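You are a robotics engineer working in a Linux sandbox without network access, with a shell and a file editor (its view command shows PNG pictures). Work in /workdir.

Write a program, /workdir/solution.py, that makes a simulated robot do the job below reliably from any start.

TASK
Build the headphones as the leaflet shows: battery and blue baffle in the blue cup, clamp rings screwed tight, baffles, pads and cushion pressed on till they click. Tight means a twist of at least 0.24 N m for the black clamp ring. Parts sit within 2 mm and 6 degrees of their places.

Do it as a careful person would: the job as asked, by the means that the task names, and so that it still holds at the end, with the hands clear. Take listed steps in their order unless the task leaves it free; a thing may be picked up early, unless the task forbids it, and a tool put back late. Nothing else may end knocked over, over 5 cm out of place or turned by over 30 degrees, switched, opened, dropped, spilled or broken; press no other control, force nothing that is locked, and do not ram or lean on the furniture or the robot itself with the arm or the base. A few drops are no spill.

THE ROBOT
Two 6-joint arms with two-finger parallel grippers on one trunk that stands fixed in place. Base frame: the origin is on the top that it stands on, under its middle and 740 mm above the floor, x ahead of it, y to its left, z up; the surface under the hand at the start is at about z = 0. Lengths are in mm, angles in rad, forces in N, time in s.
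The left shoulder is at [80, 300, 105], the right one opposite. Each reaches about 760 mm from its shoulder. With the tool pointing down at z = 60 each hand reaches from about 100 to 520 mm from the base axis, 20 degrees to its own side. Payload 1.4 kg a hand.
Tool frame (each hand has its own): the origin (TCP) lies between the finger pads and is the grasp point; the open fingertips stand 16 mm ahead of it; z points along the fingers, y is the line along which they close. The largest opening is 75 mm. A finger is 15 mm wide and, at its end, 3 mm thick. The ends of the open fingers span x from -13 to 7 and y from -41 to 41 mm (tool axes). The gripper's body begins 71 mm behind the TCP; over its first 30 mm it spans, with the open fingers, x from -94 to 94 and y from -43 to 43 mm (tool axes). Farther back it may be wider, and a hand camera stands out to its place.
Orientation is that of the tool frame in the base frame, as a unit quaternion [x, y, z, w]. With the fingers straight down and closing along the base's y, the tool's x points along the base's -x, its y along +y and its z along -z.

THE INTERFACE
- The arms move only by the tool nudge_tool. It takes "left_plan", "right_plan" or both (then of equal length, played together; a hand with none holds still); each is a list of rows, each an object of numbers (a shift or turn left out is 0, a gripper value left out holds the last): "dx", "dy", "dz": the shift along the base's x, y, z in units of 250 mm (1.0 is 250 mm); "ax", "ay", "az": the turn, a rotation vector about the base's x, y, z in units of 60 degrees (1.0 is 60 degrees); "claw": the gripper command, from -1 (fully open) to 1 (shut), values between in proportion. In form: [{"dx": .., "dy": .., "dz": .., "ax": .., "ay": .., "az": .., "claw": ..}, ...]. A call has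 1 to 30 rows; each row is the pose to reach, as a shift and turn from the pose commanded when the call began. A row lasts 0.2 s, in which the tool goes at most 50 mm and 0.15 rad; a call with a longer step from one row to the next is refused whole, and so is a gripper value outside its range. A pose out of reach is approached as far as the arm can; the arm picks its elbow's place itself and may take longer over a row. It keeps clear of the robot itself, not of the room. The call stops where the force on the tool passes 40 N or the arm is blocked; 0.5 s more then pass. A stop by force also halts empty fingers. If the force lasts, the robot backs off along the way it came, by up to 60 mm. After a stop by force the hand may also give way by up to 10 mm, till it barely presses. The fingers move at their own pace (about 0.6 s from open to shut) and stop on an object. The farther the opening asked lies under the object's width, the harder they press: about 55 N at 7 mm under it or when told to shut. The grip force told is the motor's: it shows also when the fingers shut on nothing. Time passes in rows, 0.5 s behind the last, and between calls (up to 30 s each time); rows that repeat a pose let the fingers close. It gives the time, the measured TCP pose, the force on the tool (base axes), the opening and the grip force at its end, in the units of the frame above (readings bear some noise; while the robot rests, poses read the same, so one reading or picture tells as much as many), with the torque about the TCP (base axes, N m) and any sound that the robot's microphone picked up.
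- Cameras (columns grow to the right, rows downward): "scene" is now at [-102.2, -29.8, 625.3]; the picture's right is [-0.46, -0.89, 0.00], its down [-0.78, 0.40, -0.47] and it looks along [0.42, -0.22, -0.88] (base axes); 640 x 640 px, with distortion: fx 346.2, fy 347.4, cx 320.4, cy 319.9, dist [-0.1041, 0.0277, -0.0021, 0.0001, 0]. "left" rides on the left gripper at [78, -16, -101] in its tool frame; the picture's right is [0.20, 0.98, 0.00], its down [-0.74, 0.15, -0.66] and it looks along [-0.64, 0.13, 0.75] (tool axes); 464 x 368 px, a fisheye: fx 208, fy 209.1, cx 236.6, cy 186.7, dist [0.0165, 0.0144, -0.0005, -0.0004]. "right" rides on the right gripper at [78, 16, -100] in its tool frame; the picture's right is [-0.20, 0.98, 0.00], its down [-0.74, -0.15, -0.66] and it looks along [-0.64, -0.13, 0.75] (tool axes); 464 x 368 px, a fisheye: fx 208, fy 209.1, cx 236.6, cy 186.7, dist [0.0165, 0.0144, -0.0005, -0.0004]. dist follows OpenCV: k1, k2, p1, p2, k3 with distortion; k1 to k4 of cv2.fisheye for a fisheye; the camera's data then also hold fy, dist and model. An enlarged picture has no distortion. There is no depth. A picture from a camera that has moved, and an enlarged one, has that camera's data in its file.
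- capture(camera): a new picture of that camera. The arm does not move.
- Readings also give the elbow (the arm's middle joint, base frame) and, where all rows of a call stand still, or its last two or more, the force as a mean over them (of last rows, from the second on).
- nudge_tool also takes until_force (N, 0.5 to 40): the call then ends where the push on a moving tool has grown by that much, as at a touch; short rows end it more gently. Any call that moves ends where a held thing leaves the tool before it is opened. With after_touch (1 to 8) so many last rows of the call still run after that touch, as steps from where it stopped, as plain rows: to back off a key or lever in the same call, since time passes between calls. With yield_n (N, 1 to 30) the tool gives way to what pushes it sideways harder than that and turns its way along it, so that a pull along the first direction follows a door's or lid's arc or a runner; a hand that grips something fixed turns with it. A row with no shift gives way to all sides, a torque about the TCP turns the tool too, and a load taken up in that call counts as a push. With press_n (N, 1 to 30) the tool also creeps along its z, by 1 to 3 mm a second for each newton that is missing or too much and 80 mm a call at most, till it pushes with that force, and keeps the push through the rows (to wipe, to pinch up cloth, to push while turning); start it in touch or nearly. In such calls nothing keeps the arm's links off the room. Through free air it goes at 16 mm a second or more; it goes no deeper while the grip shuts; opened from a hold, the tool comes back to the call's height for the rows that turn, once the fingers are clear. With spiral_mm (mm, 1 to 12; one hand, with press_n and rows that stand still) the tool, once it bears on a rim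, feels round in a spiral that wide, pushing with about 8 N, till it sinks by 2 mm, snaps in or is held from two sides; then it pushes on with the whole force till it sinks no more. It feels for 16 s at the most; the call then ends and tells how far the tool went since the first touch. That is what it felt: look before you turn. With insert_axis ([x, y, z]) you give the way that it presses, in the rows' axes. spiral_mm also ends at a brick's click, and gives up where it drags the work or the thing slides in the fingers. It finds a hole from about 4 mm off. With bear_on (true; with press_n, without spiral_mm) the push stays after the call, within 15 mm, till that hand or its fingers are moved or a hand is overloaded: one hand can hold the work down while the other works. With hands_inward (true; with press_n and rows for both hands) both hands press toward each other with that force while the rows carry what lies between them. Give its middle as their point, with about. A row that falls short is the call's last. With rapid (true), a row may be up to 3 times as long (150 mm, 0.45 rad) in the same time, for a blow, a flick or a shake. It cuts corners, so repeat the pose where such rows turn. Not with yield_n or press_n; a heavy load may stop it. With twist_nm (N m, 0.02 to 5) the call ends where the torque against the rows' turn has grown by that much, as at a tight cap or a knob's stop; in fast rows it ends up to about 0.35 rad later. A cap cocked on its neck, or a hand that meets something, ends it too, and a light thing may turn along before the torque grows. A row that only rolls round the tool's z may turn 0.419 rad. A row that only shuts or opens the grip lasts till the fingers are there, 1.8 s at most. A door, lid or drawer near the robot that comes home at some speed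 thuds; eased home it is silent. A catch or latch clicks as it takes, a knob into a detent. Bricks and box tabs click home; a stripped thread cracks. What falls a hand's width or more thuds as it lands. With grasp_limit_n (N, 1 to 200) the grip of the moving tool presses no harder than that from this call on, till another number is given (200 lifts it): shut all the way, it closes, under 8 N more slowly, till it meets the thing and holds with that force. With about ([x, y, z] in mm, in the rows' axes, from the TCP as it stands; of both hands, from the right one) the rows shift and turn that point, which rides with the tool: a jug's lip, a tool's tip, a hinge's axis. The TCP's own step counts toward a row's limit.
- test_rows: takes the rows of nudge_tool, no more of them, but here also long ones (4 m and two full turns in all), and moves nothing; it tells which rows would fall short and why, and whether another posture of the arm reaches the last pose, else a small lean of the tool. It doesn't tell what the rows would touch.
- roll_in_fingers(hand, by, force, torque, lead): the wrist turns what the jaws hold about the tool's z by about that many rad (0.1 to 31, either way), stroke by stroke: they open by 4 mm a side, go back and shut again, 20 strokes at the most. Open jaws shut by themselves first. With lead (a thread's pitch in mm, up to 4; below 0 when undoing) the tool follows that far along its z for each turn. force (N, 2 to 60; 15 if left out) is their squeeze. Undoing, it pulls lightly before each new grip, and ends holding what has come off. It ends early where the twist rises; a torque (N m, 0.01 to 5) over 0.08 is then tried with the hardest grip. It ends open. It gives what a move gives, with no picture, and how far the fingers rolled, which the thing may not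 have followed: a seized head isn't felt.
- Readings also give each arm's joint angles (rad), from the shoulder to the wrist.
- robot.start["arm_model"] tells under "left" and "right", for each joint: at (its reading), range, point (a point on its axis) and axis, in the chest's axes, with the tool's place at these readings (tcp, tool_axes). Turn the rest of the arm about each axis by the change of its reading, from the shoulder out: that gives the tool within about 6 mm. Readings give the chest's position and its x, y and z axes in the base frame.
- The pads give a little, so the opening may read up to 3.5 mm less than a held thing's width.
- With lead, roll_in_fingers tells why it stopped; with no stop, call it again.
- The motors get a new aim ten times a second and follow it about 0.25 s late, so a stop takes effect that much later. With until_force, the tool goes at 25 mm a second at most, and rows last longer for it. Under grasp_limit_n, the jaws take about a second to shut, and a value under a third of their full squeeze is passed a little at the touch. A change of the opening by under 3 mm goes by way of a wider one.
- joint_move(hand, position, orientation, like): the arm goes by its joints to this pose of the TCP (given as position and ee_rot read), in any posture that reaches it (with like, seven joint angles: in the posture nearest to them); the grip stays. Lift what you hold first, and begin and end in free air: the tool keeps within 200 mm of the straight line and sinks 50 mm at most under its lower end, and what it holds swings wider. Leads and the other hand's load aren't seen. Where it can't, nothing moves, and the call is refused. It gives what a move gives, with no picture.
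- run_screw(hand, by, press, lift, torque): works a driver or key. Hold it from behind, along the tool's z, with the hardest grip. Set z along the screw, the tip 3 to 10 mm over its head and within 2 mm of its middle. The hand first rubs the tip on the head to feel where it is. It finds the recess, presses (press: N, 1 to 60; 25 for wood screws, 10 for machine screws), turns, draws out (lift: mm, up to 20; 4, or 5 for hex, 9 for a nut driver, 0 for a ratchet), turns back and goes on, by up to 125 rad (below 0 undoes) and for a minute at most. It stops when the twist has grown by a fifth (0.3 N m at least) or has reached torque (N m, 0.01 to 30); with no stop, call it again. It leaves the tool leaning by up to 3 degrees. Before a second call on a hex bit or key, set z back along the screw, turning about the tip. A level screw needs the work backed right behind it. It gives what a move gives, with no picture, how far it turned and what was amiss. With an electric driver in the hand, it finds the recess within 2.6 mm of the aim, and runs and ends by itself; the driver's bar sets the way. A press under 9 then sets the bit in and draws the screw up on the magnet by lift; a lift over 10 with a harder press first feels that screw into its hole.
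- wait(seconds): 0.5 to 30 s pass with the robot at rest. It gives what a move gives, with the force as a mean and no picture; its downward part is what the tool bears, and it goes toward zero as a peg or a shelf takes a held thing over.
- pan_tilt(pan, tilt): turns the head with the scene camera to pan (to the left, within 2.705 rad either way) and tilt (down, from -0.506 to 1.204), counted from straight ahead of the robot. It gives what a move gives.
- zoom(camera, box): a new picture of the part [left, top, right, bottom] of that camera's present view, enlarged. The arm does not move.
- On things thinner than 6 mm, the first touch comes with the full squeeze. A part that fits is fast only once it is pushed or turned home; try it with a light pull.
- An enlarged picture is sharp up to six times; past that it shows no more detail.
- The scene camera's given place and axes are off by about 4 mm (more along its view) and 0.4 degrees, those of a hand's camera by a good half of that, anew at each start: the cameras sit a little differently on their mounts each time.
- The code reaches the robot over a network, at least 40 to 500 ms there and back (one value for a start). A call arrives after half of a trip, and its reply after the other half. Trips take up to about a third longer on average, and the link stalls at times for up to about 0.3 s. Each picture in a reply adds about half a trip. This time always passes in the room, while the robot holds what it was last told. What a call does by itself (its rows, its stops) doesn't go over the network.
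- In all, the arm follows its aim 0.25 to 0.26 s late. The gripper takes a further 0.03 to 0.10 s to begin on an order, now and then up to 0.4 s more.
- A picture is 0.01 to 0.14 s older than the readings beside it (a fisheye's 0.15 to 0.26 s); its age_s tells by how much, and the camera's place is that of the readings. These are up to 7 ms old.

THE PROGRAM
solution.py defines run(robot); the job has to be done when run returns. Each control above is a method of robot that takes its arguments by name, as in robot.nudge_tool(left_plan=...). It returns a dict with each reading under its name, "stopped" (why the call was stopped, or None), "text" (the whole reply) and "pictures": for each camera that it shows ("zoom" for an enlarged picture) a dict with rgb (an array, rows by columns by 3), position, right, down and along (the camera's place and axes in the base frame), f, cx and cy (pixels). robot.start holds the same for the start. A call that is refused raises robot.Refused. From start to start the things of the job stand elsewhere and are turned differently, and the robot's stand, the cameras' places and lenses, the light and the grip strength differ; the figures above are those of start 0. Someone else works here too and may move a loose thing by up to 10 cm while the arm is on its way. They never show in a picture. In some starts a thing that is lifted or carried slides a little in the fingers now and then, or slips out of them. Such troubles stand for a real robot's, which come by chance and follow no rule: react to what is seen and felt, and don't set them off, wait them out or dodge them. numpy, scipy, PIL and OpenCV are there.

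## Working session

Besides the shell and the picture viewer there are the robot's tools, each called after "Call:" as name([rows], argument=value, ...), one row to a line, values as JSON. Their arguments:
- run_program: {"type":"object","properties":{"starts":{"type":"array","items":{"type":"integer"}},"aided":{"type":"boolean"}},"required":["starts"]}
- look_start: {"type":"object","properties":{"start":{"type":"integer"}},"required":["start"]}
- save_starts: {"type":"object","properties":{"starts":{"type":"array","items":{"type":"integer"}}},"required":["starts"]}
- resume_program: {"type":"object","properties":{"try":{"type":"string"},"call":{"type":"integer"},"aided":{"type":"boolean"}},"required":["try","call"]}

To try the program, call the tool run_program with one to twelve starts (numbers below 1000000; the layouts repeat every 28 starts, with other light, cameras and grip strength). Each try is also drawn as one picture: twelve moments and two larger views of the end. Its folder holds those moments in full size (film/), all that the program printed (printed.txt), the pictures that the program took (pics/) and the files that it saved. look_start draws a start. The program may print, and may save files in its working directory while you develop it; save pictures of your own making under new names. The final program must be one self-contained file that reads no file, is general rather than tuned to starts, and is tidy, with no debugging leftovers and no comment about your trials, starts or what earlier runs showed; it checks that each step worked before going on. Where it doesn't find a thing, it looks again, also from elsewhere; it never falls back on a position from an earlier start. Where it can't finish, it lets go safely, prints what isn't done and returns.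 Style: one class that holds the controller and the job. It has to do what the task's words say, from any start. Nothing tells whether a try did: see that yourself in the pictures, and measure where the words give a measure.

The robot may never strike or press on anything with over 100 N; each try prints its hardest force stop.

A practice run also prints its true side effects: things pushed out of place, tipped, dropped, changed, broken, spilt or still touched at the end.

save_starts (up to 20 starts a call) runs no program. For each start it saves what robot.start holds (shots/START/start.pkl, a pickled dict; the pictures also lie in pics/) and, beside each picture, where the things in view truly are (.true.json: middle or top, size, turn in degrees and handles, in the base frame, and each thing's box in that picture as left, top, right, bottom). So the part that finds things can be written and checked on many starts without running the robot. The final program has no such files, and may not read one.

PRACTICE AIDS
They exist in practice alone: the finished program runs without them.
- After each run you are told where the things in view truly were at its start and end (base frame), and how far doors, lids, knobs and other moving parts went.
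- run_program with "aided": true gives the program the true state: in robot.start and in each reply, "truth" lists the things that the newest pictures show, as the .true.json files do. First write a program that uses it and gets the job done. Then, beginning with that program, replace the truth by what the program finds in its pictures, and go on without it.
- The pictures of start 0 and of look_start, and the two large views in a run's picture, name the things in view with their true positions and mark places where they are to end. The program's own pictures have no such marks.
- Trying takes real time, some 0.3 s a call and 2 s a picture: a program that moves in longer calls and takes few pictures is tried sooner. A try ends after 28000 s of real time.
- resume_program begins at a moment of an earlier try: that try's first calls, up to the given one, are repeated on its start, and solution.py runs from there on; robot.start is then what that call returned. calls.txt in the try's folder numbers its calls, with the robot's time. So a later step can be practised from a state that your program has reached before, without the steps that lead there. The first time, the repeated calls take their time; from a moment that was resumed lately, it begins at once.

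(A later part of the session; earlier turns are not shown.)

```bash
cd /workdir; cat src/10_math.py src/20_shape.py src/25_parts.py
```

```text
"""Builds the headphones of the leaflet with two arms, guided by the head camera and the hand cameras.

Every part is described by a few solids.  Fitting their outlines to a picture gives its pose.  The fixed cups
calibrate the arms, so all motion is planned in true poses.  Lengths are in mm, angles in rad.
"""
from itertools import product
from types import SimpleNamespace as Record

import cv2
import numpy as np
from numpy import pi
from numpy.linalg import inv, norm
from scipy.spatial.transform import Rotation


# ---------------------------------------------------------------- poses

def pose(shift=(0, 0, 0), turn=(0, 0, 0)):
    """4x4 pose from a shift and a rotation vector."""
    T = np.eye(4)
    T[:3, :3] = cv2.Rodrigues(np.array(turn, float))[0]
    T[:3, 3] = shift
    return T


def axes_pose(origin, axes):
    """4x4 pose from an origin and three nearly orthogonal axes."""
    u, _, v = np.linalg.svd(np.array(axes, float).T)
    T = pose(origin)
    T[:3, :3] = u @ v
    return T


def twist(T):
    """Shift and rotation vector of poses, as six numbers each."""
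    sine = (T[..., [2, 0, 1], [1, 2, 0]] - T[..., [1, 2, 0], [2, 0, 1]]) / 2
    cosine = (T[..., 0, 0] + T[..., 1, 1] + T[..., 2, 2] - 1) / 2
    return np.concatenate([T[..., :3, 3], unit(sine) * np.arctan2(norm(sine, axis=-1), cosine)[..., None]], -1)


def change(old, new):
    """Shift and turn, in the base's axes, that take one pose to another."""
    step = twist(new @ inv(old))
    step[..., :3] = new[..., :3, 3] - old[..., :3, 3]
    return step


def moved(T, step):
    """The pose after such a shift and turn."""
    return pose(T[:3, 3] + step[:3], step[3:]) @ pose(-T[:3, 3]) @ T


def yaw(angle):
    return pose(turn=(0, 0, angle))


def tilt(T):
    """Angle of the z axes of poses from upright."""
    return np.arccos(np.clip(T[..., 2, 2], -1, 1))


def carry(T, points):
    """Points moved by a pose (or by each of several poses)."""
    return points @ np.swapaxes(T[..., :3, :3], -1, -2) + (T[:3, 3] if T.ndim == 2 else T[..., None, :3, 3])


def unit(v):
    return v / (norm(v, axis=-1, keepdims=True) + 1e-12)


def dot(a, b):
    return (a * b).sum(-1)


def nearest(a, b):
    """Least distance between two sets of points (or between each pair of such sets)."""
    squares = dot(a, a)[..., None] + dot(b, b)[..., None, :] - 2 * a @ np.swapaxes(b, -1, -2)
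    return np.sqrt(abs(squares.min((-1, -2))))


def grid(low, high):
    """Level points, 4 mm apart, between two corners."""
    return np.mgrid[low[0]:high[0]:4., low[1]:high[1]:4., 0:1].reshape(3, -1).T


def spread(*sigmas):
    """Covariance of independent errors."""
    return np.diag(np.square(np.array(sigmas, float)))


# ---------------------------------------------------------------- shapes

ALL, TOP, OUTER, INNER_TOP, OUTER_TOP = (0, 0, 0), (0, 0, 1), (1, 0, 0), (-1, 0, 1), (1, 0, 1)


def block(x, y, z, tint=(0, 0, 0), edges=ALL, rho=0.):
    """A solid box with its edges rounded by rho.  edges names the faces whose edges show (None: no edge does)."""
    return Record(round=False, at=(0, 0), box=np.array([x, y, z], float), tint=tint, rho=rho, edges=edges)


def hoop(r, z, tint=(0, 0, 0), edges=ALL, rho=0., span=pi, at=(0, 0)):
    """A solid ring (a disc if r is one number), or an arc of +-span of one, round the upright axis through at."""
    r = r if np.ndim(r) else (-r, r)
    return Record(round=True, at=at, box=np.array([r, (-span, span), z], float), tint=tint, rho=rho, edges=edges)


def edge_samples(solid, edges, pitch):
    """Rows of (point, tangent, the two face normals, rounding) along those edges of a solid."""
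    middle, half = solid.box.mean(1), np.diff(solid.box)[:, 0] / 2
    scale = np.array([1, solid.box[0, 1] if solid.round else 1, 1])
    closed = solid.round and half[1] >= pi
    core = np.maximum(half - solid.rho / scale * [1, not closed, 1], 0)
    for along in [1] if closed else range(3):
        a, b = [k for k in range(3) if k != along]
        count = int(np.ceil(2 * core[along] * scale[along] / pitch - .01))
        for sa, sb in (-1, -1), (-1, 1), (1, -1), (1, 1):
            corner = np.zeros(3)
            corner[[a, b]] = sa, sb
            if edges is None or corner @ edges < np.abs(edges).sum():
                continue
            points = np.tile(middle + corner * core, (count, 1))
            points[:, along] += core[along] * ((2 * np.arange(count) + 1) / max(count, 1) - 1)
            for u, v, z in points:
                if solid.round and u <= 0:
                    continue
                c, s = (np.cos(v), np.sin(v)) if solid.round else (1, 0)
                frame = np.array([[c, s, 0], [-s, c, 0], [0, 0, 1]])
                point = [solid.at[0] + u * c, solid.at[1] + u * s, z] if solid.round else [u, v, z]
                yield np.r_[point, frame[along], sa * frame[a], sb * frame[b], solid.rho]


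def bounds(solid):
    """x, y, radius and top of an upright cylinder round a solid."""
    if solid.round:
        return *solid.at, solid.box[0, 1], solid.box[2, 1]
    return *solid.box.mean(1)[:2], norm(np.diff(solid.box)[:2]) / 2, solid.box[2, 1]


def stroke_samples(strokes, z):
    """Outline rows, to and fro, along dark strokes printed at height z, each from x, y to x, y in 0.05 mm."""
    for a, b in np.reshape(strokes, (-1, 2, 2)) / 20:
        for point, tangent in product(np.linspace(a, b, 2 + (norm(b - a) > 2)), (b - a, a - b)):
            yield np.r_[point, z, unit(tangent), 0, unit(np.array(BLACK))]


def shape(*solids, pitch=3, label=()):
    edges = np.array([row for solid in solids for row in edge_samples(solid, solid.edges, pitch)]).reshape(-1, 13)
    cylinders = np.array([bounds(solid) for solid in solids])
    return Record(solids=solids, edges=edges, tints=np.array([solid.tint for solid in solids], float),
                  cylinders=cylinders, reach=(norm(cylinders[:, :2], axis=1) + cylinders[:, 2]).max(),
                  label=np.reshape(list(label), (-1, 9)))


def skin(model):
    """Points all over the edges of a shape."""
    rows = np.array([row for solid in model.solids for row in edge_samples(solid, ALL, 5)])
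    return np.unique(np.vstack([rows[:, :3] + rows[:, 12:] * face for face in (rows[:, 6:9], rows[:, 9:12])]), axis=0)


def shifted(model, shift, with_edges=True):
    """The solids of a shape made of hoops, set elsewhere."""
    return [Record(**{**vars(solid), 'at': tuple((solid.at + shift[:2]).tolist()),
                      'box': solid.box + [[0], [0], [shift[2]]], 'edges': solid.edges if with_edges else None})
            for solid in model.solids]


def distances(model, points):
    """Signed distance of the points from each solid of a shape (first axis: the solids)."""
    px, py, z = np.moveaxis(points, -1, 0).astype(np.float32)
    out = []
    for solid in model.solids:
        x, y = px - solid.at[0], py - solid.at[1]
        r = np.sqrt(x * x + y * y)
        (mu, mv, mz), (hu, hv, hz) = solid.box.mean(1).tolist(), (np.diff(solid.box)[:, 0] / 2).tolist()
        gaps = [abs((r if solid.round else x) - mu) - hu, abs(z - mz) - hz]
        if not solid.round:
            gaps.append(abs(y - mv) - hv)
        elif hv < pi:
            gaps.append((abs(np.arctan2(y, x)) - hv) * r)
        gaps = np.array(gaps) + np.float32(solid.rho)
        out.append(np.sqrt((np.maximum(gaps, 0) ** 2).sum(0)) + np.minimum(gaps.max(0), 0) - solid.rho)
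    return np.array(out)


# ---------------------------------------------------------------- the kit, the board and the hand

BROWN, GOLD, GREEN, ORANGE = (1, 0, -1), (.5, .5, -1), (-1, 1, 0), (1, .3, -1.3)
WHITE, BLACK, GREY = (.6, .6, .6), (-.6, -.6, -.6), (0, 0, 0)
TINT = {'blue': (-1, 0, 1), 'red': (1, -.5, -.5)}

# The places where parts go, from the middle of the headphone frame on top of the board.
PLACES = {'blue': pose((-70, 66, 0)), 'red': pose((-70, -66, 0)), 'band': pose((115.2, 0, 0))}
BOARD_TOP = 12
OVER = np.array([0, 0, 25.])                                # the point of a place that a camera is aimed at
ROUND = 24                                                  # the turns of a round part that are tried


def cup_shape(tint):
    return shape(hoop((37, 39.9), (21.6, 22.2), tint, TOP), hoop((37.1, 44), (3, 21.5), BLACK, None),
                 hoop((40, 41.9), (21, 30), BLACK, None), hoop((41.2, 41.9), (21, 31), BLACK, OUTER_TOP),
                 hoop((41.9, 43), (25, 31), WHITE, None), hoop((42, 46.05), (17, 25.6), WHITE, OUTER_TOP),
                 hoop((45, 46.1), (20, 23.6), tint, (1, 0, -1)), hoop(38, (0, 3.1), BLACK, None))


def baffle_shape(tint):
    return shape(hoop((19, 40), (1.3, 3.2), tint, OUTER), hoop((20.45, 23.5), (2, 10.1), tint, TOP),
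                 hoop((17.95, 21), (.1, 8), tint, (-1, 0, 0)))


def frame_shape(models):
    return shape(*[solid for place in PLACES for solid in shifted(models[place], PLACES[place][:3, 3])])


BARE = {'blue': cup_shape(TINT['blue']), 'red': cup_shape(TINT['red']),
        'band': shape(hoop((78.3, 82.1), (0, 27.8), WHITE, TOP, span=1.2, at=(-80.3, 0)))}
CLAMP = [hoop((17.5, 26.2), (40.2, 42.2), BLACK, (-1, 0, 0)), hoop(17.45, (38, 40.25), WHITE, None)]
POCKET = shape(*[block((x - .9, x + .9), (-20.3, 20.3), (3, 5.5), edges=None) for x in (-14.4, 14.4)],
               *[block((-15.3, 15.3), (y - .9, y + .9), (3, 5.5), edges=None) for y in (-19.4, 19.4)],
               *[hoop(2, (3, 18), edges=None, at=(x, y)) for x in (-18, 18) for y in (-18, 18)])
GROUND = shape(block((-168, 152), (-400, 400), (-12, 0), edges=None),
               *[hoop(22.5, (-12, 4), edges=None, at=(-50, y)) for y in (-288, 288)])
FIXTURES = shape(*[hoop((46, 62), (0, 22), edges=None, at=(-70, y)) for y in (-66, 66)],
                 *[block((-24, 62), (y - 12, y + 12), (0, 28), edges=None) for y in (-72, 72)],
                 *[hoop(24, (0, 8), edges=None, at=(-130, y)) for y in (-280, 280)],
                 block((127, 134), (-336, -304), (0, 6), edges=None))
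ROOM = shape(block((-900, 900), (-900, -600), (-12, 900), edges=None),
             block((-20, 900), (645, 900), (-12, 900), edges=None))
TRUNK = shape(*[block((34, 86), (y - 99, y + 99), (-99, 59), edges=None) for y in (-300, 300)],
              block((-150, 30), (-30, 30), (-9, 600), edges=None))
LEAFLET, LEAFLET_AT = shape(block((0, 99), (-214, 214), (0, 300), edges=None)), pose((173, 0, -12), (0, .47, 0))


def kind(model, colour, girth, seat, entry, grips, symmetry=ROUND, seat_yaw=0., play=1.7, clicks=False, leans=None,
         proud=0.):
    """colour: its logarithm against the board's, girth mm from the middle; seat: the height of its place over the
    board; entry: how far above that it meets the rim it has to pass; grips: (pose of the point between the
    fingertips, whose y they close along; width gripped); symmetry: in how many turns it is the same; play: how far
    aside it may sit; leans: the angles about its y at which it lies still, each with the angle at which to let it go
    so that it rights itself by a step; proud: how far it is screwed down."""
    points = skin(model)
    low, high = points.min(0), points.max(0)
    return Record(model=model, colour=np.array(colour), girth=girth, seat=pose((0, 0, seat), (0, 0, seat_yaw)),
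                  entry=entry, grips=grips, symmetry=symmetry, clicks=clicks, leans=leans or {0: 0}, skin=points,
                  middle=(low + high) / 2, radius=(high - low)[:2].max() / 2, slim=(high - low)[:2].min() / 2,
                  height=high[2], play=play, proud=proud)


def symmetries(kind):
    return np.array([yaw(2 * pi * k / kind.symmetry) for k in range(kind.symmetry)])


def aligned(kind, T, other):
    """Of the poses in which a part is the same as in T, that nearest to another pose."""
    R, step = inv(T) @ other, 2 * pi / kind.symmetry
    angle = np.arctan2(R[1, 0] - R[0, 1], R[0, 0] + R[1, 1])
    return T @ yaw(angle if kind.symmetry == ROUND else round(angle / step) * step)


def nearest_lean(kind, T):
    """The lean of a part at rest that is nearest to a pose, and how near."""
    gap, lean = min((tilt(T @ pose(turn=(0, -lean, 0))), lean) for lean in kind.leans)
    return lean, gap


def middle(part):
    return carry(part.pose, part.kind.middle)


def across(widths, height):
    """Grips through the middle of a part: along its y, then each a quarter turn on."""
    return [(pose((0, 0, height)) @ yaw(k * pi / 2), width) for k, width in enumerate(widths)]


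def mid_arc(radius, height, side, width):
    """Grips from one side at the middle of the cushion's arc; anywhere else it would swing in the fingers."""
    return [(pose((radius - 80.3, 0, height), (0, side, 0)) @ yaw(turn), width) for turn in (pi / 2, -pi / 2)]


# The straight strokes of "LI-PO 3.7 V / 850 mAh" on the battery, whose shiny edges alone are no sure guide.
LETTERS = [(-168, 73, -169, 28), (-159, 22, -133, 21), (-115, 71, -115, 22), (-61, 22, -60, 69), (-52, 71, -34, 70),
           (-52, 41, -34, 42), (12, 71, 30, 71), (12, 21, 30, 22), (43, 54, 42, 36), (161, 71, 188, 70),
           (188, 64, 171, 26), (234, 69, 249, 26), (260, 28, 274, 71), (-117, -25, -99, -25), (-117, -75, -99, -76),
           (-67, -25, -42, -23), (-24, -38, -24, -62), (4, -38, 4, -62), (52, -40, 52, -75), (106, -44, 107, -77),
           (129, -75, 143, -32), (156, -32, 171, -75), (194, -24, 194, -77), (223, -46, 224, -77)]
ARC = dict(span=.584, at=(-80.3, 0))
KINDS = {
    'battery': kind(shape(block((-17.88, 17.95), (-12.96, 12.96), (.3, 8.5), rho=1.1),
                          block((-17.9, -12.74), (-12.98, 12.98), (.28, 8.52), ORANGE, None, 1.1),
                          block((-17, -12.74), (-12, 12), (8, 8.53), ORANGE, OUTER_TOP),
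                          pitch=1.2, label=stroke_samples(LETTERS, 8.6)),
                    (.58, .57, .56), 6, 3.1, 2.4, across((26, 36, 26, 36), 5), 1, -pi / 2, 1.1),
    'module': kind(shape(block((-18, 18), (-13.05, 13.05), (0, 2.4), GREEN, rho=1.1),
                         block((-12, 12), (-12, 12), (1.4, 9.2), GOLD, rho=1.1)),
                   (.36, .18, -.57), 7, 3.1, 2.4, across((24, 24), 5.2), 2, -pi / 2, 1.1),
    'felt': kind(shape(hoop(22, (0, 7.8), GOLD, rho=1.1), hoop(22.01, (5, 6.7), GOLD, OUTER_TOP)),
                 (.58, .5, .19), 12, 12.1, 6, across([44], 3)),
    'blue baffle': kind(baffle_shape(TINT['blue']), (-.5, -.11, .34), 26, 22.2, 9, across([47], 4.8), clicks=True),
    'red baffle': kind(baffle_shape(TINT['red']), (.4, -.6, -.72), 26, 22.2, 9, across([47], 4.8), clicks=True),
    'driver': kind(shape(hoop(18.25, (9, 14.3), GOLD, TOP), hoop((18.35, 19.4), (9, 15.45), GREY, INNER_TOP, .2),
                         hoop((18.27, 20), (6.3, 14), GREY, None), hoop(15, (0, 9), GOLD, None)),
                   (.27, .01, -.85), 10, 23.6, 3, across([40], 11)),
    'grille': kind(shape(hoop(22.1, (0, 5.3))), (.37, .34, .27), 12, 34.9, 5, across([45], 0) + across([45], 1.3)),
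    'ring': kind(shape(hoop((24, 26.8), (0, 14.2), edges=(1, 0, -1)), hoop((17.5, 26.2), (14, 15.1), edges=TOP)),
                 (-.9, -.9, -.93), 22, 27.1, 13, across([54], 5), play=2.5, proud=3.4),
    'pad': kind(shape(hoop((29.2, 47.15), (5.8, 29.7), BROWN, rho=7.6), hoop((38, 45.7), (7.7, 16), BROWN, None),
                      hoop((43.5, 45.8), (0, 7.7), edges=OUTER)),
                (.12, -.28, -.61), 38, 26, 7, [(pose((0, y, 18.5)), 19) for y in (38.2, -38.2)], clicks=True),
    'cushion': kind(shape(hoop((67.3, 78.2), (0, 30.5), BROWN, rho=2.6, **ARC),
                          hoop((83.5, 86.5), (7.9, 31), BROWN, rho=1.2, **ARC),
                          hoop((76.5, 86.45), (28.3, 31), BROWN, rho=1.1, **ARC)),
                    (.01, -.38, -.73), 7, 0, 20, mid_arc(76.9, 19, 0, 20) + mid_arc(76.9, 18, pi, 20)
                    + mid_arc(73.1, 15.5, -pi / 2, 31) + mid_arc(71.5, 15.5, pi / 2, 31),
                    1, clicks=True, leans={0: 0, .73: 0, pi / 2: .96, -pi / 2: -.5, pi: 2.2}),
}

CUP = Record(colour=np.full(3, -1.2), girth=27, radius=52)
TABLE = np.array([.45, .42, .33])                           # its colour against the board's

STEPS = [('battery', 'blue'), ('module', 'red'), ('felt', 'red'), ('felt', 'blue'), ('blue baffle', 'blue'),
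         ('red baffle', 'red'), ('driver', 'red'), ('driver', 'blue'), ('grille', 'blue'), ('grille', 'red'),
         ('ring', 'red'), ('screw', 'red'), ('ring', 'blue'), ('screw', 'blue'), ('pad', 'blue'), ('pad', 'red'),
         ('cushion', 'band')]
RUN_TWIST, PROOF_TWIST = .4, .35                            # N m; both well over the 0.24 that is tight

TIP = np.array([.5, 0, 16])                                 # the middle between the fingertips, in tool axes
RISE = 40                                                   # from how far above a grip is approached
HOPELESS = 100
DETOURS = sorted(product((0, 50, 100, 160, -80, -160), (0, 70, 140, -40), (0, -110, 110)), key=norm)
HAND_BODY = np.array([*product((-90, -40, 15), (-43, 0, 43), (-71, -100)), *product((62, 96), (-28, 28), (-85, -148)),
                      *product((-74, -14), (-30, 30), (-150, -200, -260))], float)
# The open right hand as balls: x, y, z, radius, and how far each moves in y while the fingers shut.
HAND_BALLS = np.array([(-1, 37, -4, 21, -37), (1, -39, -1, 17, 37), (-37, 45, -43, 24, -19), (4, 61, -53, 13, -19),
                       (-3, -55, -53, 21, 19), (-82, 60, -67, 18, 0), (-75, -53, -68, 26, 0), (-31, -13, -97, 52, 0),
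                       (67, 17, -114, 27, 0), (85, 19, -135, 27, 0)], float)
TIP_OUTLINE = np.array([(5.9, 6, -1.3), (5.95, 2.9, 15.7), (5.95, 0, 15.7), (-4.85, 0, 15.7), (-16.5, 0, 2.7)])


def claw(opening):
    return float(1 - np.clip(opening, 0, 75) / 37.5)


def grip_pose(grip, pitch):
    """Pose of the tool at a grip, leaning by pitch about the closing line.  The fingers' lowest corner is at the
    grip's height, and near its middle."""
    aside = np.clip(8 * pitch, -3, 3)
    return grip @ pose((0, 0, (5.5 - abs(aside)) * abs(np.sin(pitch))), (0, pi - pitch, 0)) @ pose(-TIP - [aside, 0, 0])


def backed_off(T, distance):
    """Tool poses moved up, square to the closing line."""
    T = T.copy()
    T[..., :3, 3] += distance * unit([0, 0, 1] - T[..., :3, 1] * T[..., 2:3, 1])
    return T


def finger_section(h):
    """A finger's range in x, and its thickness, h above its tip."""
    return -5 - .88 * h, 6 + .12 * h, np.maximum(3 + .18 * h, .5 * h - 2.5)


def hand_distance(points, opening):
    """About the distance of points, given in tool axes, from the fingers and the gripper's body."""
    x, y, h = points[..., 0], abs(points[..., 1]) - opening / 2, TIP[2] - points[..., 2]
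    back, front, thickness = finger_section(h)
    fingers = np.max([(back - x) * .75, x - front, -y, y - thickness, -h], 0)
    return np.minimum(fingers, np.maximum(75 - h, x - 15))


def hand_points(opening):
    """Points on the fingers, the gripper's body, the camera and the wrist, in tool axes."""
    points = list(product((-90, -40, 15), (-opening / 2 - 25, opening / 2 + 25), [-60]))
    for h in 0, 3, 7, 12, 18, 26, 36, 50:
        back, front, thickness = finger_section(h)
        points += [(x, side * (opening / 2 + y), TIP[2] - h) for x in np.linspace(back, front, 3 + h // 8)
                   for y in (0, thickness) for side in (1, -1)]
    return np.vstack([points, HAND_BODY])


def tip_outline(opening):
    """Outline rows of both fingertips, in tool axes."""
    rows = []
    for side in 1, -1:
        corners = (TIP_OUTLINE + [0, opening / 2, 0]) * [1, side, 1]
        for a, b, count in zip(corners[:-1], corners[1:], (14, 3, 8, 12)):
            rows += [np.r_[p, unit(a - b) * side, unit(np.array(BLACK))] for p in np.linspace(a, b, count + 2)[1:-1]]
    return np.array(rows)
```

```bash
cd /workdir; cat src/40_kin.py src/50_arm.py; cat dev/exp38.py dev/stub.py dev/mk
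```

```text
# ---------------------------------------------------------------- kinematics

JOINTS = [0, 1, 3, 4, 5, 6]                                 # the real ones among the seven angles read
SLACK = np.array([5, 12, 12, 6, 6, 6]) * 1e-3               # how far friction keeps each joint behind its command
STIFFNESS = np.array([90, 90, 90, 10, 10, 10]) * 1e3        # of the joints, in N mm a rad
LEVER = np.array([1, 1, 1, 150, 150, 150])                  # weighs turns against shifts


def make_chain(model, chest):
    points, axes = np.array(model['point'])[JOINTS] + chest, unit(np.array(model['axis'], float)[JOINTS])
    screws = np.zeros((6, 4, 4))
    screws[:, :3, :3] = np.cross(np.eye(3), axes[:, None])
    screws[:, :3, 3] = np.cross(points, axes)
    return Record(points=points, axes=axes, screws=screws, at=np.array(model['at'])[JOINTS], base=points[0, :2],
                  limits=np.array(model['range'])[JOINTS], tool=axes_pose(model['tcp'] + chest, model['tool_axes']))


def link_poses(chain, q):
    angles = (np.asarray(q) - chain.at)[..., None, None]
    links = np.eye(4) + np.sin(angles) * chain.screws + (1 - np.cos(angles)) * (chain.screws @ chain.screws)
    for joint in range(1, 6):
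        links[..., joint, :, :] = links[..., joint - 1, :, :] @ links[..., joint, :, :]
    return links, dot(links[..., :3, :3], chain.points[:, None]) + links[..., :3, 3]


def forward(chain, q, jacobian=False):
    """Tool poses at joint angles (one set or many)."""
    links, points = link_poses(chain, q)
    T = links[..., 5, :, :] @ chain.tool
    if not jacobian:
        return T
    axes = dot(links[..., :3, :3], chain.axes[:, None])
    return T, np.swapaxes(np.concatenate([np.cross(axes, T[..., None, :3, 3] - points), axes], -1), -1, -2)


def skeleton(chain, q):
    """Six points along the middle of each of an arm's links, from its base on."""
    points = link_poses(chain, q)[1]
    along = points[..., :-1, None, :] + np.diff(points, axis=-2)[..., None, :] * np.arange(1, 7)[:, None] / 6
    return along.reshape(points.shape[:-2] + (30, 3))


def inverse(chain, T, q=None):
    """Joint angles for tool poses, and how far they stay inside their limits (below 0: out of reach)."""
    rounds = 14 if q is None else 7
    if q is None:
        x, y = np.moveaxis(T[..., :2, 3] - 130 * T[..., :2, 2] - chain.base, -1, 0)
        q = np.zeros(x.shape + (6,)) + [0, .6, 1.2, 1, pi / 2, 0]
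        q[..., 0] = np.arctan2(y, x) * np.sign(chain.axes[0, 2])
    for _ in range(rounds):
        here, slope = forward(chain, q, True)
        miss, slope = change(here, T) * LEVER, slope * LEVER[:, None]
        back = np.swapaxes(slope, -1, -2)
        step = np.linalg.solve(back @ slope + 10 * np.eye(6), back @ miss[..., None])[..., 0]
        q = q + step / np.maximum(1, abs(step).max(-1, keepdims=True) / .6)
    room, short = np.minimum(q - chain.limits[:, 0], chain.limits[:, 1] - q).min(-1), norm(miss, axis=-1)
    return q, np.minimum(room, np.where(short < .5, 1, -.03 - short / 80))


# ---------------------------------------------------------------- the controller and the job

Setback = RuntimeError                                      # a step didn't work; it is tried anew from a fresh look

# An arm's error is: joint offsets (6), a shift of its base (3), and a local rest at the tool (6).
ARM_SIGMAS = [.015] * 3 + [.065] * 3 + [7, 7, 4] + [.7] * 3 + [.003] * 3
SEEN_SIGMAS = 5, 5, 4, .06, .06, .15                        # how well a loose part's pose is known before a close look


class HeadphoneBuilder:
    def __init__(self, robot):
        self.robot = robot
        self.readings = robot.start
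        self.error = np.zeros(33)           # of both arms, then the frame's shift and turn between its blocks
        self.doubt = np.zeros((33, 33))     # the covariance of these
        self.arms = [self.make_arm('left', 1, slice(0, 15)), self.make_arm('right', -1, slice(15, 30))]
        self.read(robot.start)
        self.board = None                   # where the frame's middle was first seen
        self.leaflet = None
        self.loose = []                     # the parts found that aren't built in yet
        self.models = dict(BARE)            # the shape of each place with what it holds
        self.steps = list(STEPS)            # what is left to do
        self.clicked = True                 # False while a click is waited for
        self.shunned = []                   # (arm, tool pose) and (None, stopover) not to be tried again in this step

    def make_arm(self, name, side, span):
        start = self.robot.start
        chain = make_chain(start['arm_model'][name], np.array(start['chest position']))
        lens = start['pictures'][name]
        tie = np.eye(15)                    # the base shift makes up for most of what the offsets do to the tool
        tie[6:9, :6] = -forward(chain, chain.at, True)[1][:3]
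        self.doubt[span, span] = tie @ spread(*ARM_SIGMAS) @ tie.T
        return Record(name=name, side=side, span=span, chain=chain, lens=lens, aim=None, adrift=True, q=None, home=None,
                      mount=inv(self.read_pose(name)) @ camera_pose(lens), lead=np.zeros(6), opening=75.,
                      part=None, held=None, width=None, fingers=.6, calibrated=False)

    # ------------------------------------------------------------ readings

    def read_pose(self, name):
        turn = Rotation.from_quat(self.readings[name + '_ee_rot']).as_rotvec()
        return pose(self.readings[name + '_position'], turn)

    def read(self, reply):
        """Takes in a reply.  The tool's position is told more finely than the joints, so it refines them."""
        self.readings = reply
        for arm in self.arms:
            q = np.array(reply[arm.name + '_joint angles'])[JOINTS]
            here, slope = forward(arm.chain, q, True)
            arm.q = q + np.linalg.pinv(slope[:3]) @ (reply[arm.name + '_position'] - here[:3, 3])
            arm.opening = reply[arm.name + '_grip_width']

    def call(self, control, **arguments):
        try:
            reply = getattr(self.robot, control)(**arguments)
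        except self.robot.Refused as refusal:
            raise Setback(f'{control} was refused: {refusal}')
        if 'left_position' in reply:
            self.read(reply)
        heard = str(reply.get('heard'))
        if 'snap' in heard or 'pop' in heard:
            self.clicked = heard.rfind('snap') > heard.rfind('pop')
        return reply

    def tool(self, arm, q=None, error=None):
        """True pose of the tool at joint readings."""
        q, error = arm.q if q is None else q, (self.error if error is None else error)[arm.span]
        return pose(error[6:9]) @ forward(arm.chain, q + error[:6]) @ pose(error[9:12], error[12:])

    def joints(self, arm, T, near=None):
        """Joint readings at which the tool truly has the poses T, and the room left to the joints' limits."""
        error = self.error[arm.span]
        T = pose(-error[6:9]) @ T @ inv(pose(error[9:12], error[12:]))
        q, room = inverse(arm.chain, T, None if near is None else near + error[:6])
        q = q - error[:6]
        return q, np.minimum(room, np.minimum(q - arm.chain.limits[:, 0], arm.chain.limits[:, 1] - q).min(-1))

    def frame_pose(self, error=None):
        x, y, angle = (self.error if error is None else error)[30:]
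        return self.board @ pose((x, y, 0), (0, 0, angle))

    def place_pose(self, place):
        return self.frame_pose() @ PLACES[place]

    def place_at(self, point):
        return next((place for place in PLACES if norm((point - self.place_pose(place)[:3, 3])[:2]) < 35), None)

    # ------------------------------------------------------------ motion

    def rows(self, arm, poses):
        steps = change(arm.aim, poses)
        for last, turn in zip(steps[:-1, 3:], steps[1:, 3:]):
            if norm(turn - last) > pi:      # past half a turn, keep going the same way round
                turn -= 2 * pi * unit(turn)
        steps /= [250] * 3 + [pi / 3] * 3
        return [dict(zip(('dx', 'dy', 'dz', 'ax', 'ay', 'az'), step.tolist())) for step in steps]

    def shift(self, arm, step):
        """Moves by a step from the commanded pose, even where that isn't known."""
        rows = [dict(zip(('dx', 'dy', 'dz'), (np.array(step) * k / 5 / 250).tolist())) for k in range(1, 6)]
        self.call('nudge_tool', **{arm.name + '_plan': rows})
        arm.adrift = True

    def anchor(self, arm):
        """Makes the commanded pose known again, where the arm is; only in free air.  An arm that is too near to
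        the robot or too far out for that first moves toward the middle of its range."""
        for tries_left in range(4, -1, -1):
            T = forward(arm.chain, arm.q)
            try:
                self.call('joint_move', hand=arm.name, position=T[:3, 3].tolist(),
                          orientation=Rotation.from_matrix(T[:3, :3]).as_quat().tolist())
                arm.aim, arm.adrift = T, False
                return
            except Setback:
                if not tries_left:
                    raise
                out = T[:2, 3] - arm.chain.base
                self.shift(arm, (*unit(out) * np.sign(250 - norm(out)) * 14, 6))

    def command(self, arm, commands, **options):
        """Plays joint commands, one to a row.  Tells whether a twist ended them; any other stop is a setback."""
        poses = []
        for T in forward(arm.chain, np.clip(commands, *(arm.chain.limits + [.004, -.004]).T)):
            last = poses[-1] if poses else arm.aim
            step = change(last, T)
            count = int(max(norm(step[:3]) / 48, norm(step[3:]) / .145)) + 1
            poses += [moved(last, step * (k + 1) / count) for k in range(count)]
        while poses:
            turned = norm(change(arm.aim, np.array(poses[:30]))[:, 3:], axis=1)
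            count = int(np.cumprod(turned < 2.9).sum())
            rows = self.rows(arm, np.array(poses[:count]))
            reply = self.call('nudge_tool', **{arm.name + '_plan': rows}, **options)
            arm.aim, poses = poses[count - 1], poses[count:]
            if reply['stopped'] or any('out of reach' in key for key in reply):
                arm.aim = forward(arm.chain, arm.q)
                if 'torque grew' in str(reply['stopped']):
                    return True
                arm.adrift = True
                raise Setback(f'the {arm.name} arm stopped short: {reply["stopped"] or "out of reach"}')
        return False

    def follow(self, arm, path, push=0., **options):
        """Takes the joints along a path, each led by as much as friction holds it back and as much as it yields
        while the tool presses down with push N."""
        commands, last = [], arm.q
        for q, yielding in zip(path, forward(arm.chain, path, True)[1][:, 2] / STIFFNESS):
            arm.lead = np.clip(arm.lead + (q - last) / .0008, -1, 1)
            commands.append(q + arm.lead * SLACK * .7 - push * yielding)
            last = q
        return self.command(arm, np.array(commands), **options)

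    def trace(self, arm, poses):
        """Joint path from here through tool poses."""
        path = [arm.q]
        for T in poses:
            path.append(self.joints(arm, T, path[-1])[0])
        return np.array(path[1:])

    def glide(self, arm, T, speed):
        """Moves straight, at speed mm a row and slower at the end."""
        start = self.tool(arm)
        step = change(start, T)
        count = int(norm(step * LEVER) / speed * 1.5) + 1
        shares = np.sin(np.arange(1, count + 1) / count * pi / 2)
        self.follow(arm, self.trace(arm, [moved(start, step * share) for share in shares]))

    def settle(self, arm, T, tolerance=1.):
        """Creeps on to a tool pose if the fingertips aren't within tolerance of their place."""
        for _ in range(2):
            if norm((carry(self.tool(arm), TIP) - carry(T, TIP)) * [1, 1, .6]) > tolerance:
                self.follow(arm, self.trace(arm, [T, T]))

    def relax(self, arm):
        """Stops pressing."""
        arm.lead = np.zeros(6)
        self.command(arm, np.array([arm.q] * 2))

    def wiggle(self, arm, T, top, bottom):
        """Sinks slowly from top to bottom mm over a tool pose while the soft wrist circles, less so at the end.
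        That shakes off much of the joints' friction, and lets a part find its way past a rim."""
        heights = np.arange(top, bottom, -.3)
        angles, radii = np.arange(len(heights)) * 2 * pi / 5, np.interp(heights - bottom, (1, 3, 3.5, 5), (0, 1, 1, 2.2))
        path = self.trace(arm, [pose((0, 0, z)) @ T for z in heights])
        levers = norm(forward(arm.chain, path[0], True)[1][:2, 3:5], axis=0)
        arm.lead = np.clip((path[-1] - path[0]) / .002, -1, 1) * [1, 1, 1, 0, 0, 1]
        path[:, 3:5] += np.c_[np.cos(angles), np.sin(angles)] * radii[:, None] / levers
        self.command(arm, path + arm.lead * SLACK * .4)

    def jaws(self, arm, opening, force=200):
        """Moves the fingers alone."""
        self.call('nudge_tool', **{arm.name + '_plan': [{'claw': claw(opening)}]}, grasp_limit_n=force)

from lab import *
class X(Lab):
    first=True
    def pulls(s,part):
        O=super().pulls(part); s.p('PULLS',len(O),[round(o.cost,1) for o in O[:8]])
        if X.first:
            X.first=False; arm=s.arms[0]; grip=part.kind.grips[0][0]; out=[]
            for short in (0,9,13):
                for pitch in (-.7,-.6,-.5,-.4,-.2,0):
                    line=''
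                    for a in range(-90,76,15):
                        T=pose(part.pose[:3,3])@yaw(np.radians(a))@grip_pose(grip@pose((short,0,0)),pitch); q,room=s.joints(arm,T); g=s.own_gap(arm,q,54)
                        if room<.04 or g<-8: line+='%10s'%'-'; continue
                        up=s.joints(arm,backed_off(T,40),q)[0]; path=np.vstack([np.linspace(arm.q,up,6)[1:],q])
                        t=s.robot.test_rows(left_plan=s.rows(arm,forward(arm.chain,path)))['text']; out.append((q,t))
                        import re; m=re.findall(r'row (\d+): [^;]*; short by ([\d.]+)',t); gr=s.clearance(carry(T[None],hand_points(54)),part)[0][0]
                        line+='%10s'%('%d%s:%s'%(g,'g'*int(gr<.5),'ok' if not m else '%s/%d'%(m[0][0],float(m[0][1]))))
                    s.p(short,'%4.1f'%pitch,line)
            pickle.dump(out,open('tests.pkl','wb'))
        return O
def go(robot): lab_run(robot,4,X)
import os,sys; os.environ['OMP_NUM_THREADS']=os.environ['OPENBLAS_NUM_THREADS']='1'; sys.path.insert(0,'/workdir/dev')
from lab import lab_run
def run(robot): lab_run(robot)
#!/usr/bin/env python3
"""solution.py = src + lab logging in one file"""
import glob,re
src=''.join(open(f).read() for f in sorted(glob.glob('/workdir/src/*.py')))
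core=open('/workdir/dev/core.py').read(); lab=open('/workdir/dev/lab.py').read()
draw=core[core.index('def drawv'):core.index('def loadv')]
lab=lab.replace('from core import *\n','').replace('import core\n','').replace('core.fit','fit').replace('patience=5','patience=7')
open('/workdir/solution.py','w').write("import os,sys,glob,pickle; os.environ['OMP_NUM_THREADS']=os.environ['OPENBLAS_NUM_THREADS']='1'\n"+src+'\nnp.set_printoptions(precision=2,suppress=True,linewidth=220)\n'+draw+lab+'def run(robot): lab_run(robot)\n')
```

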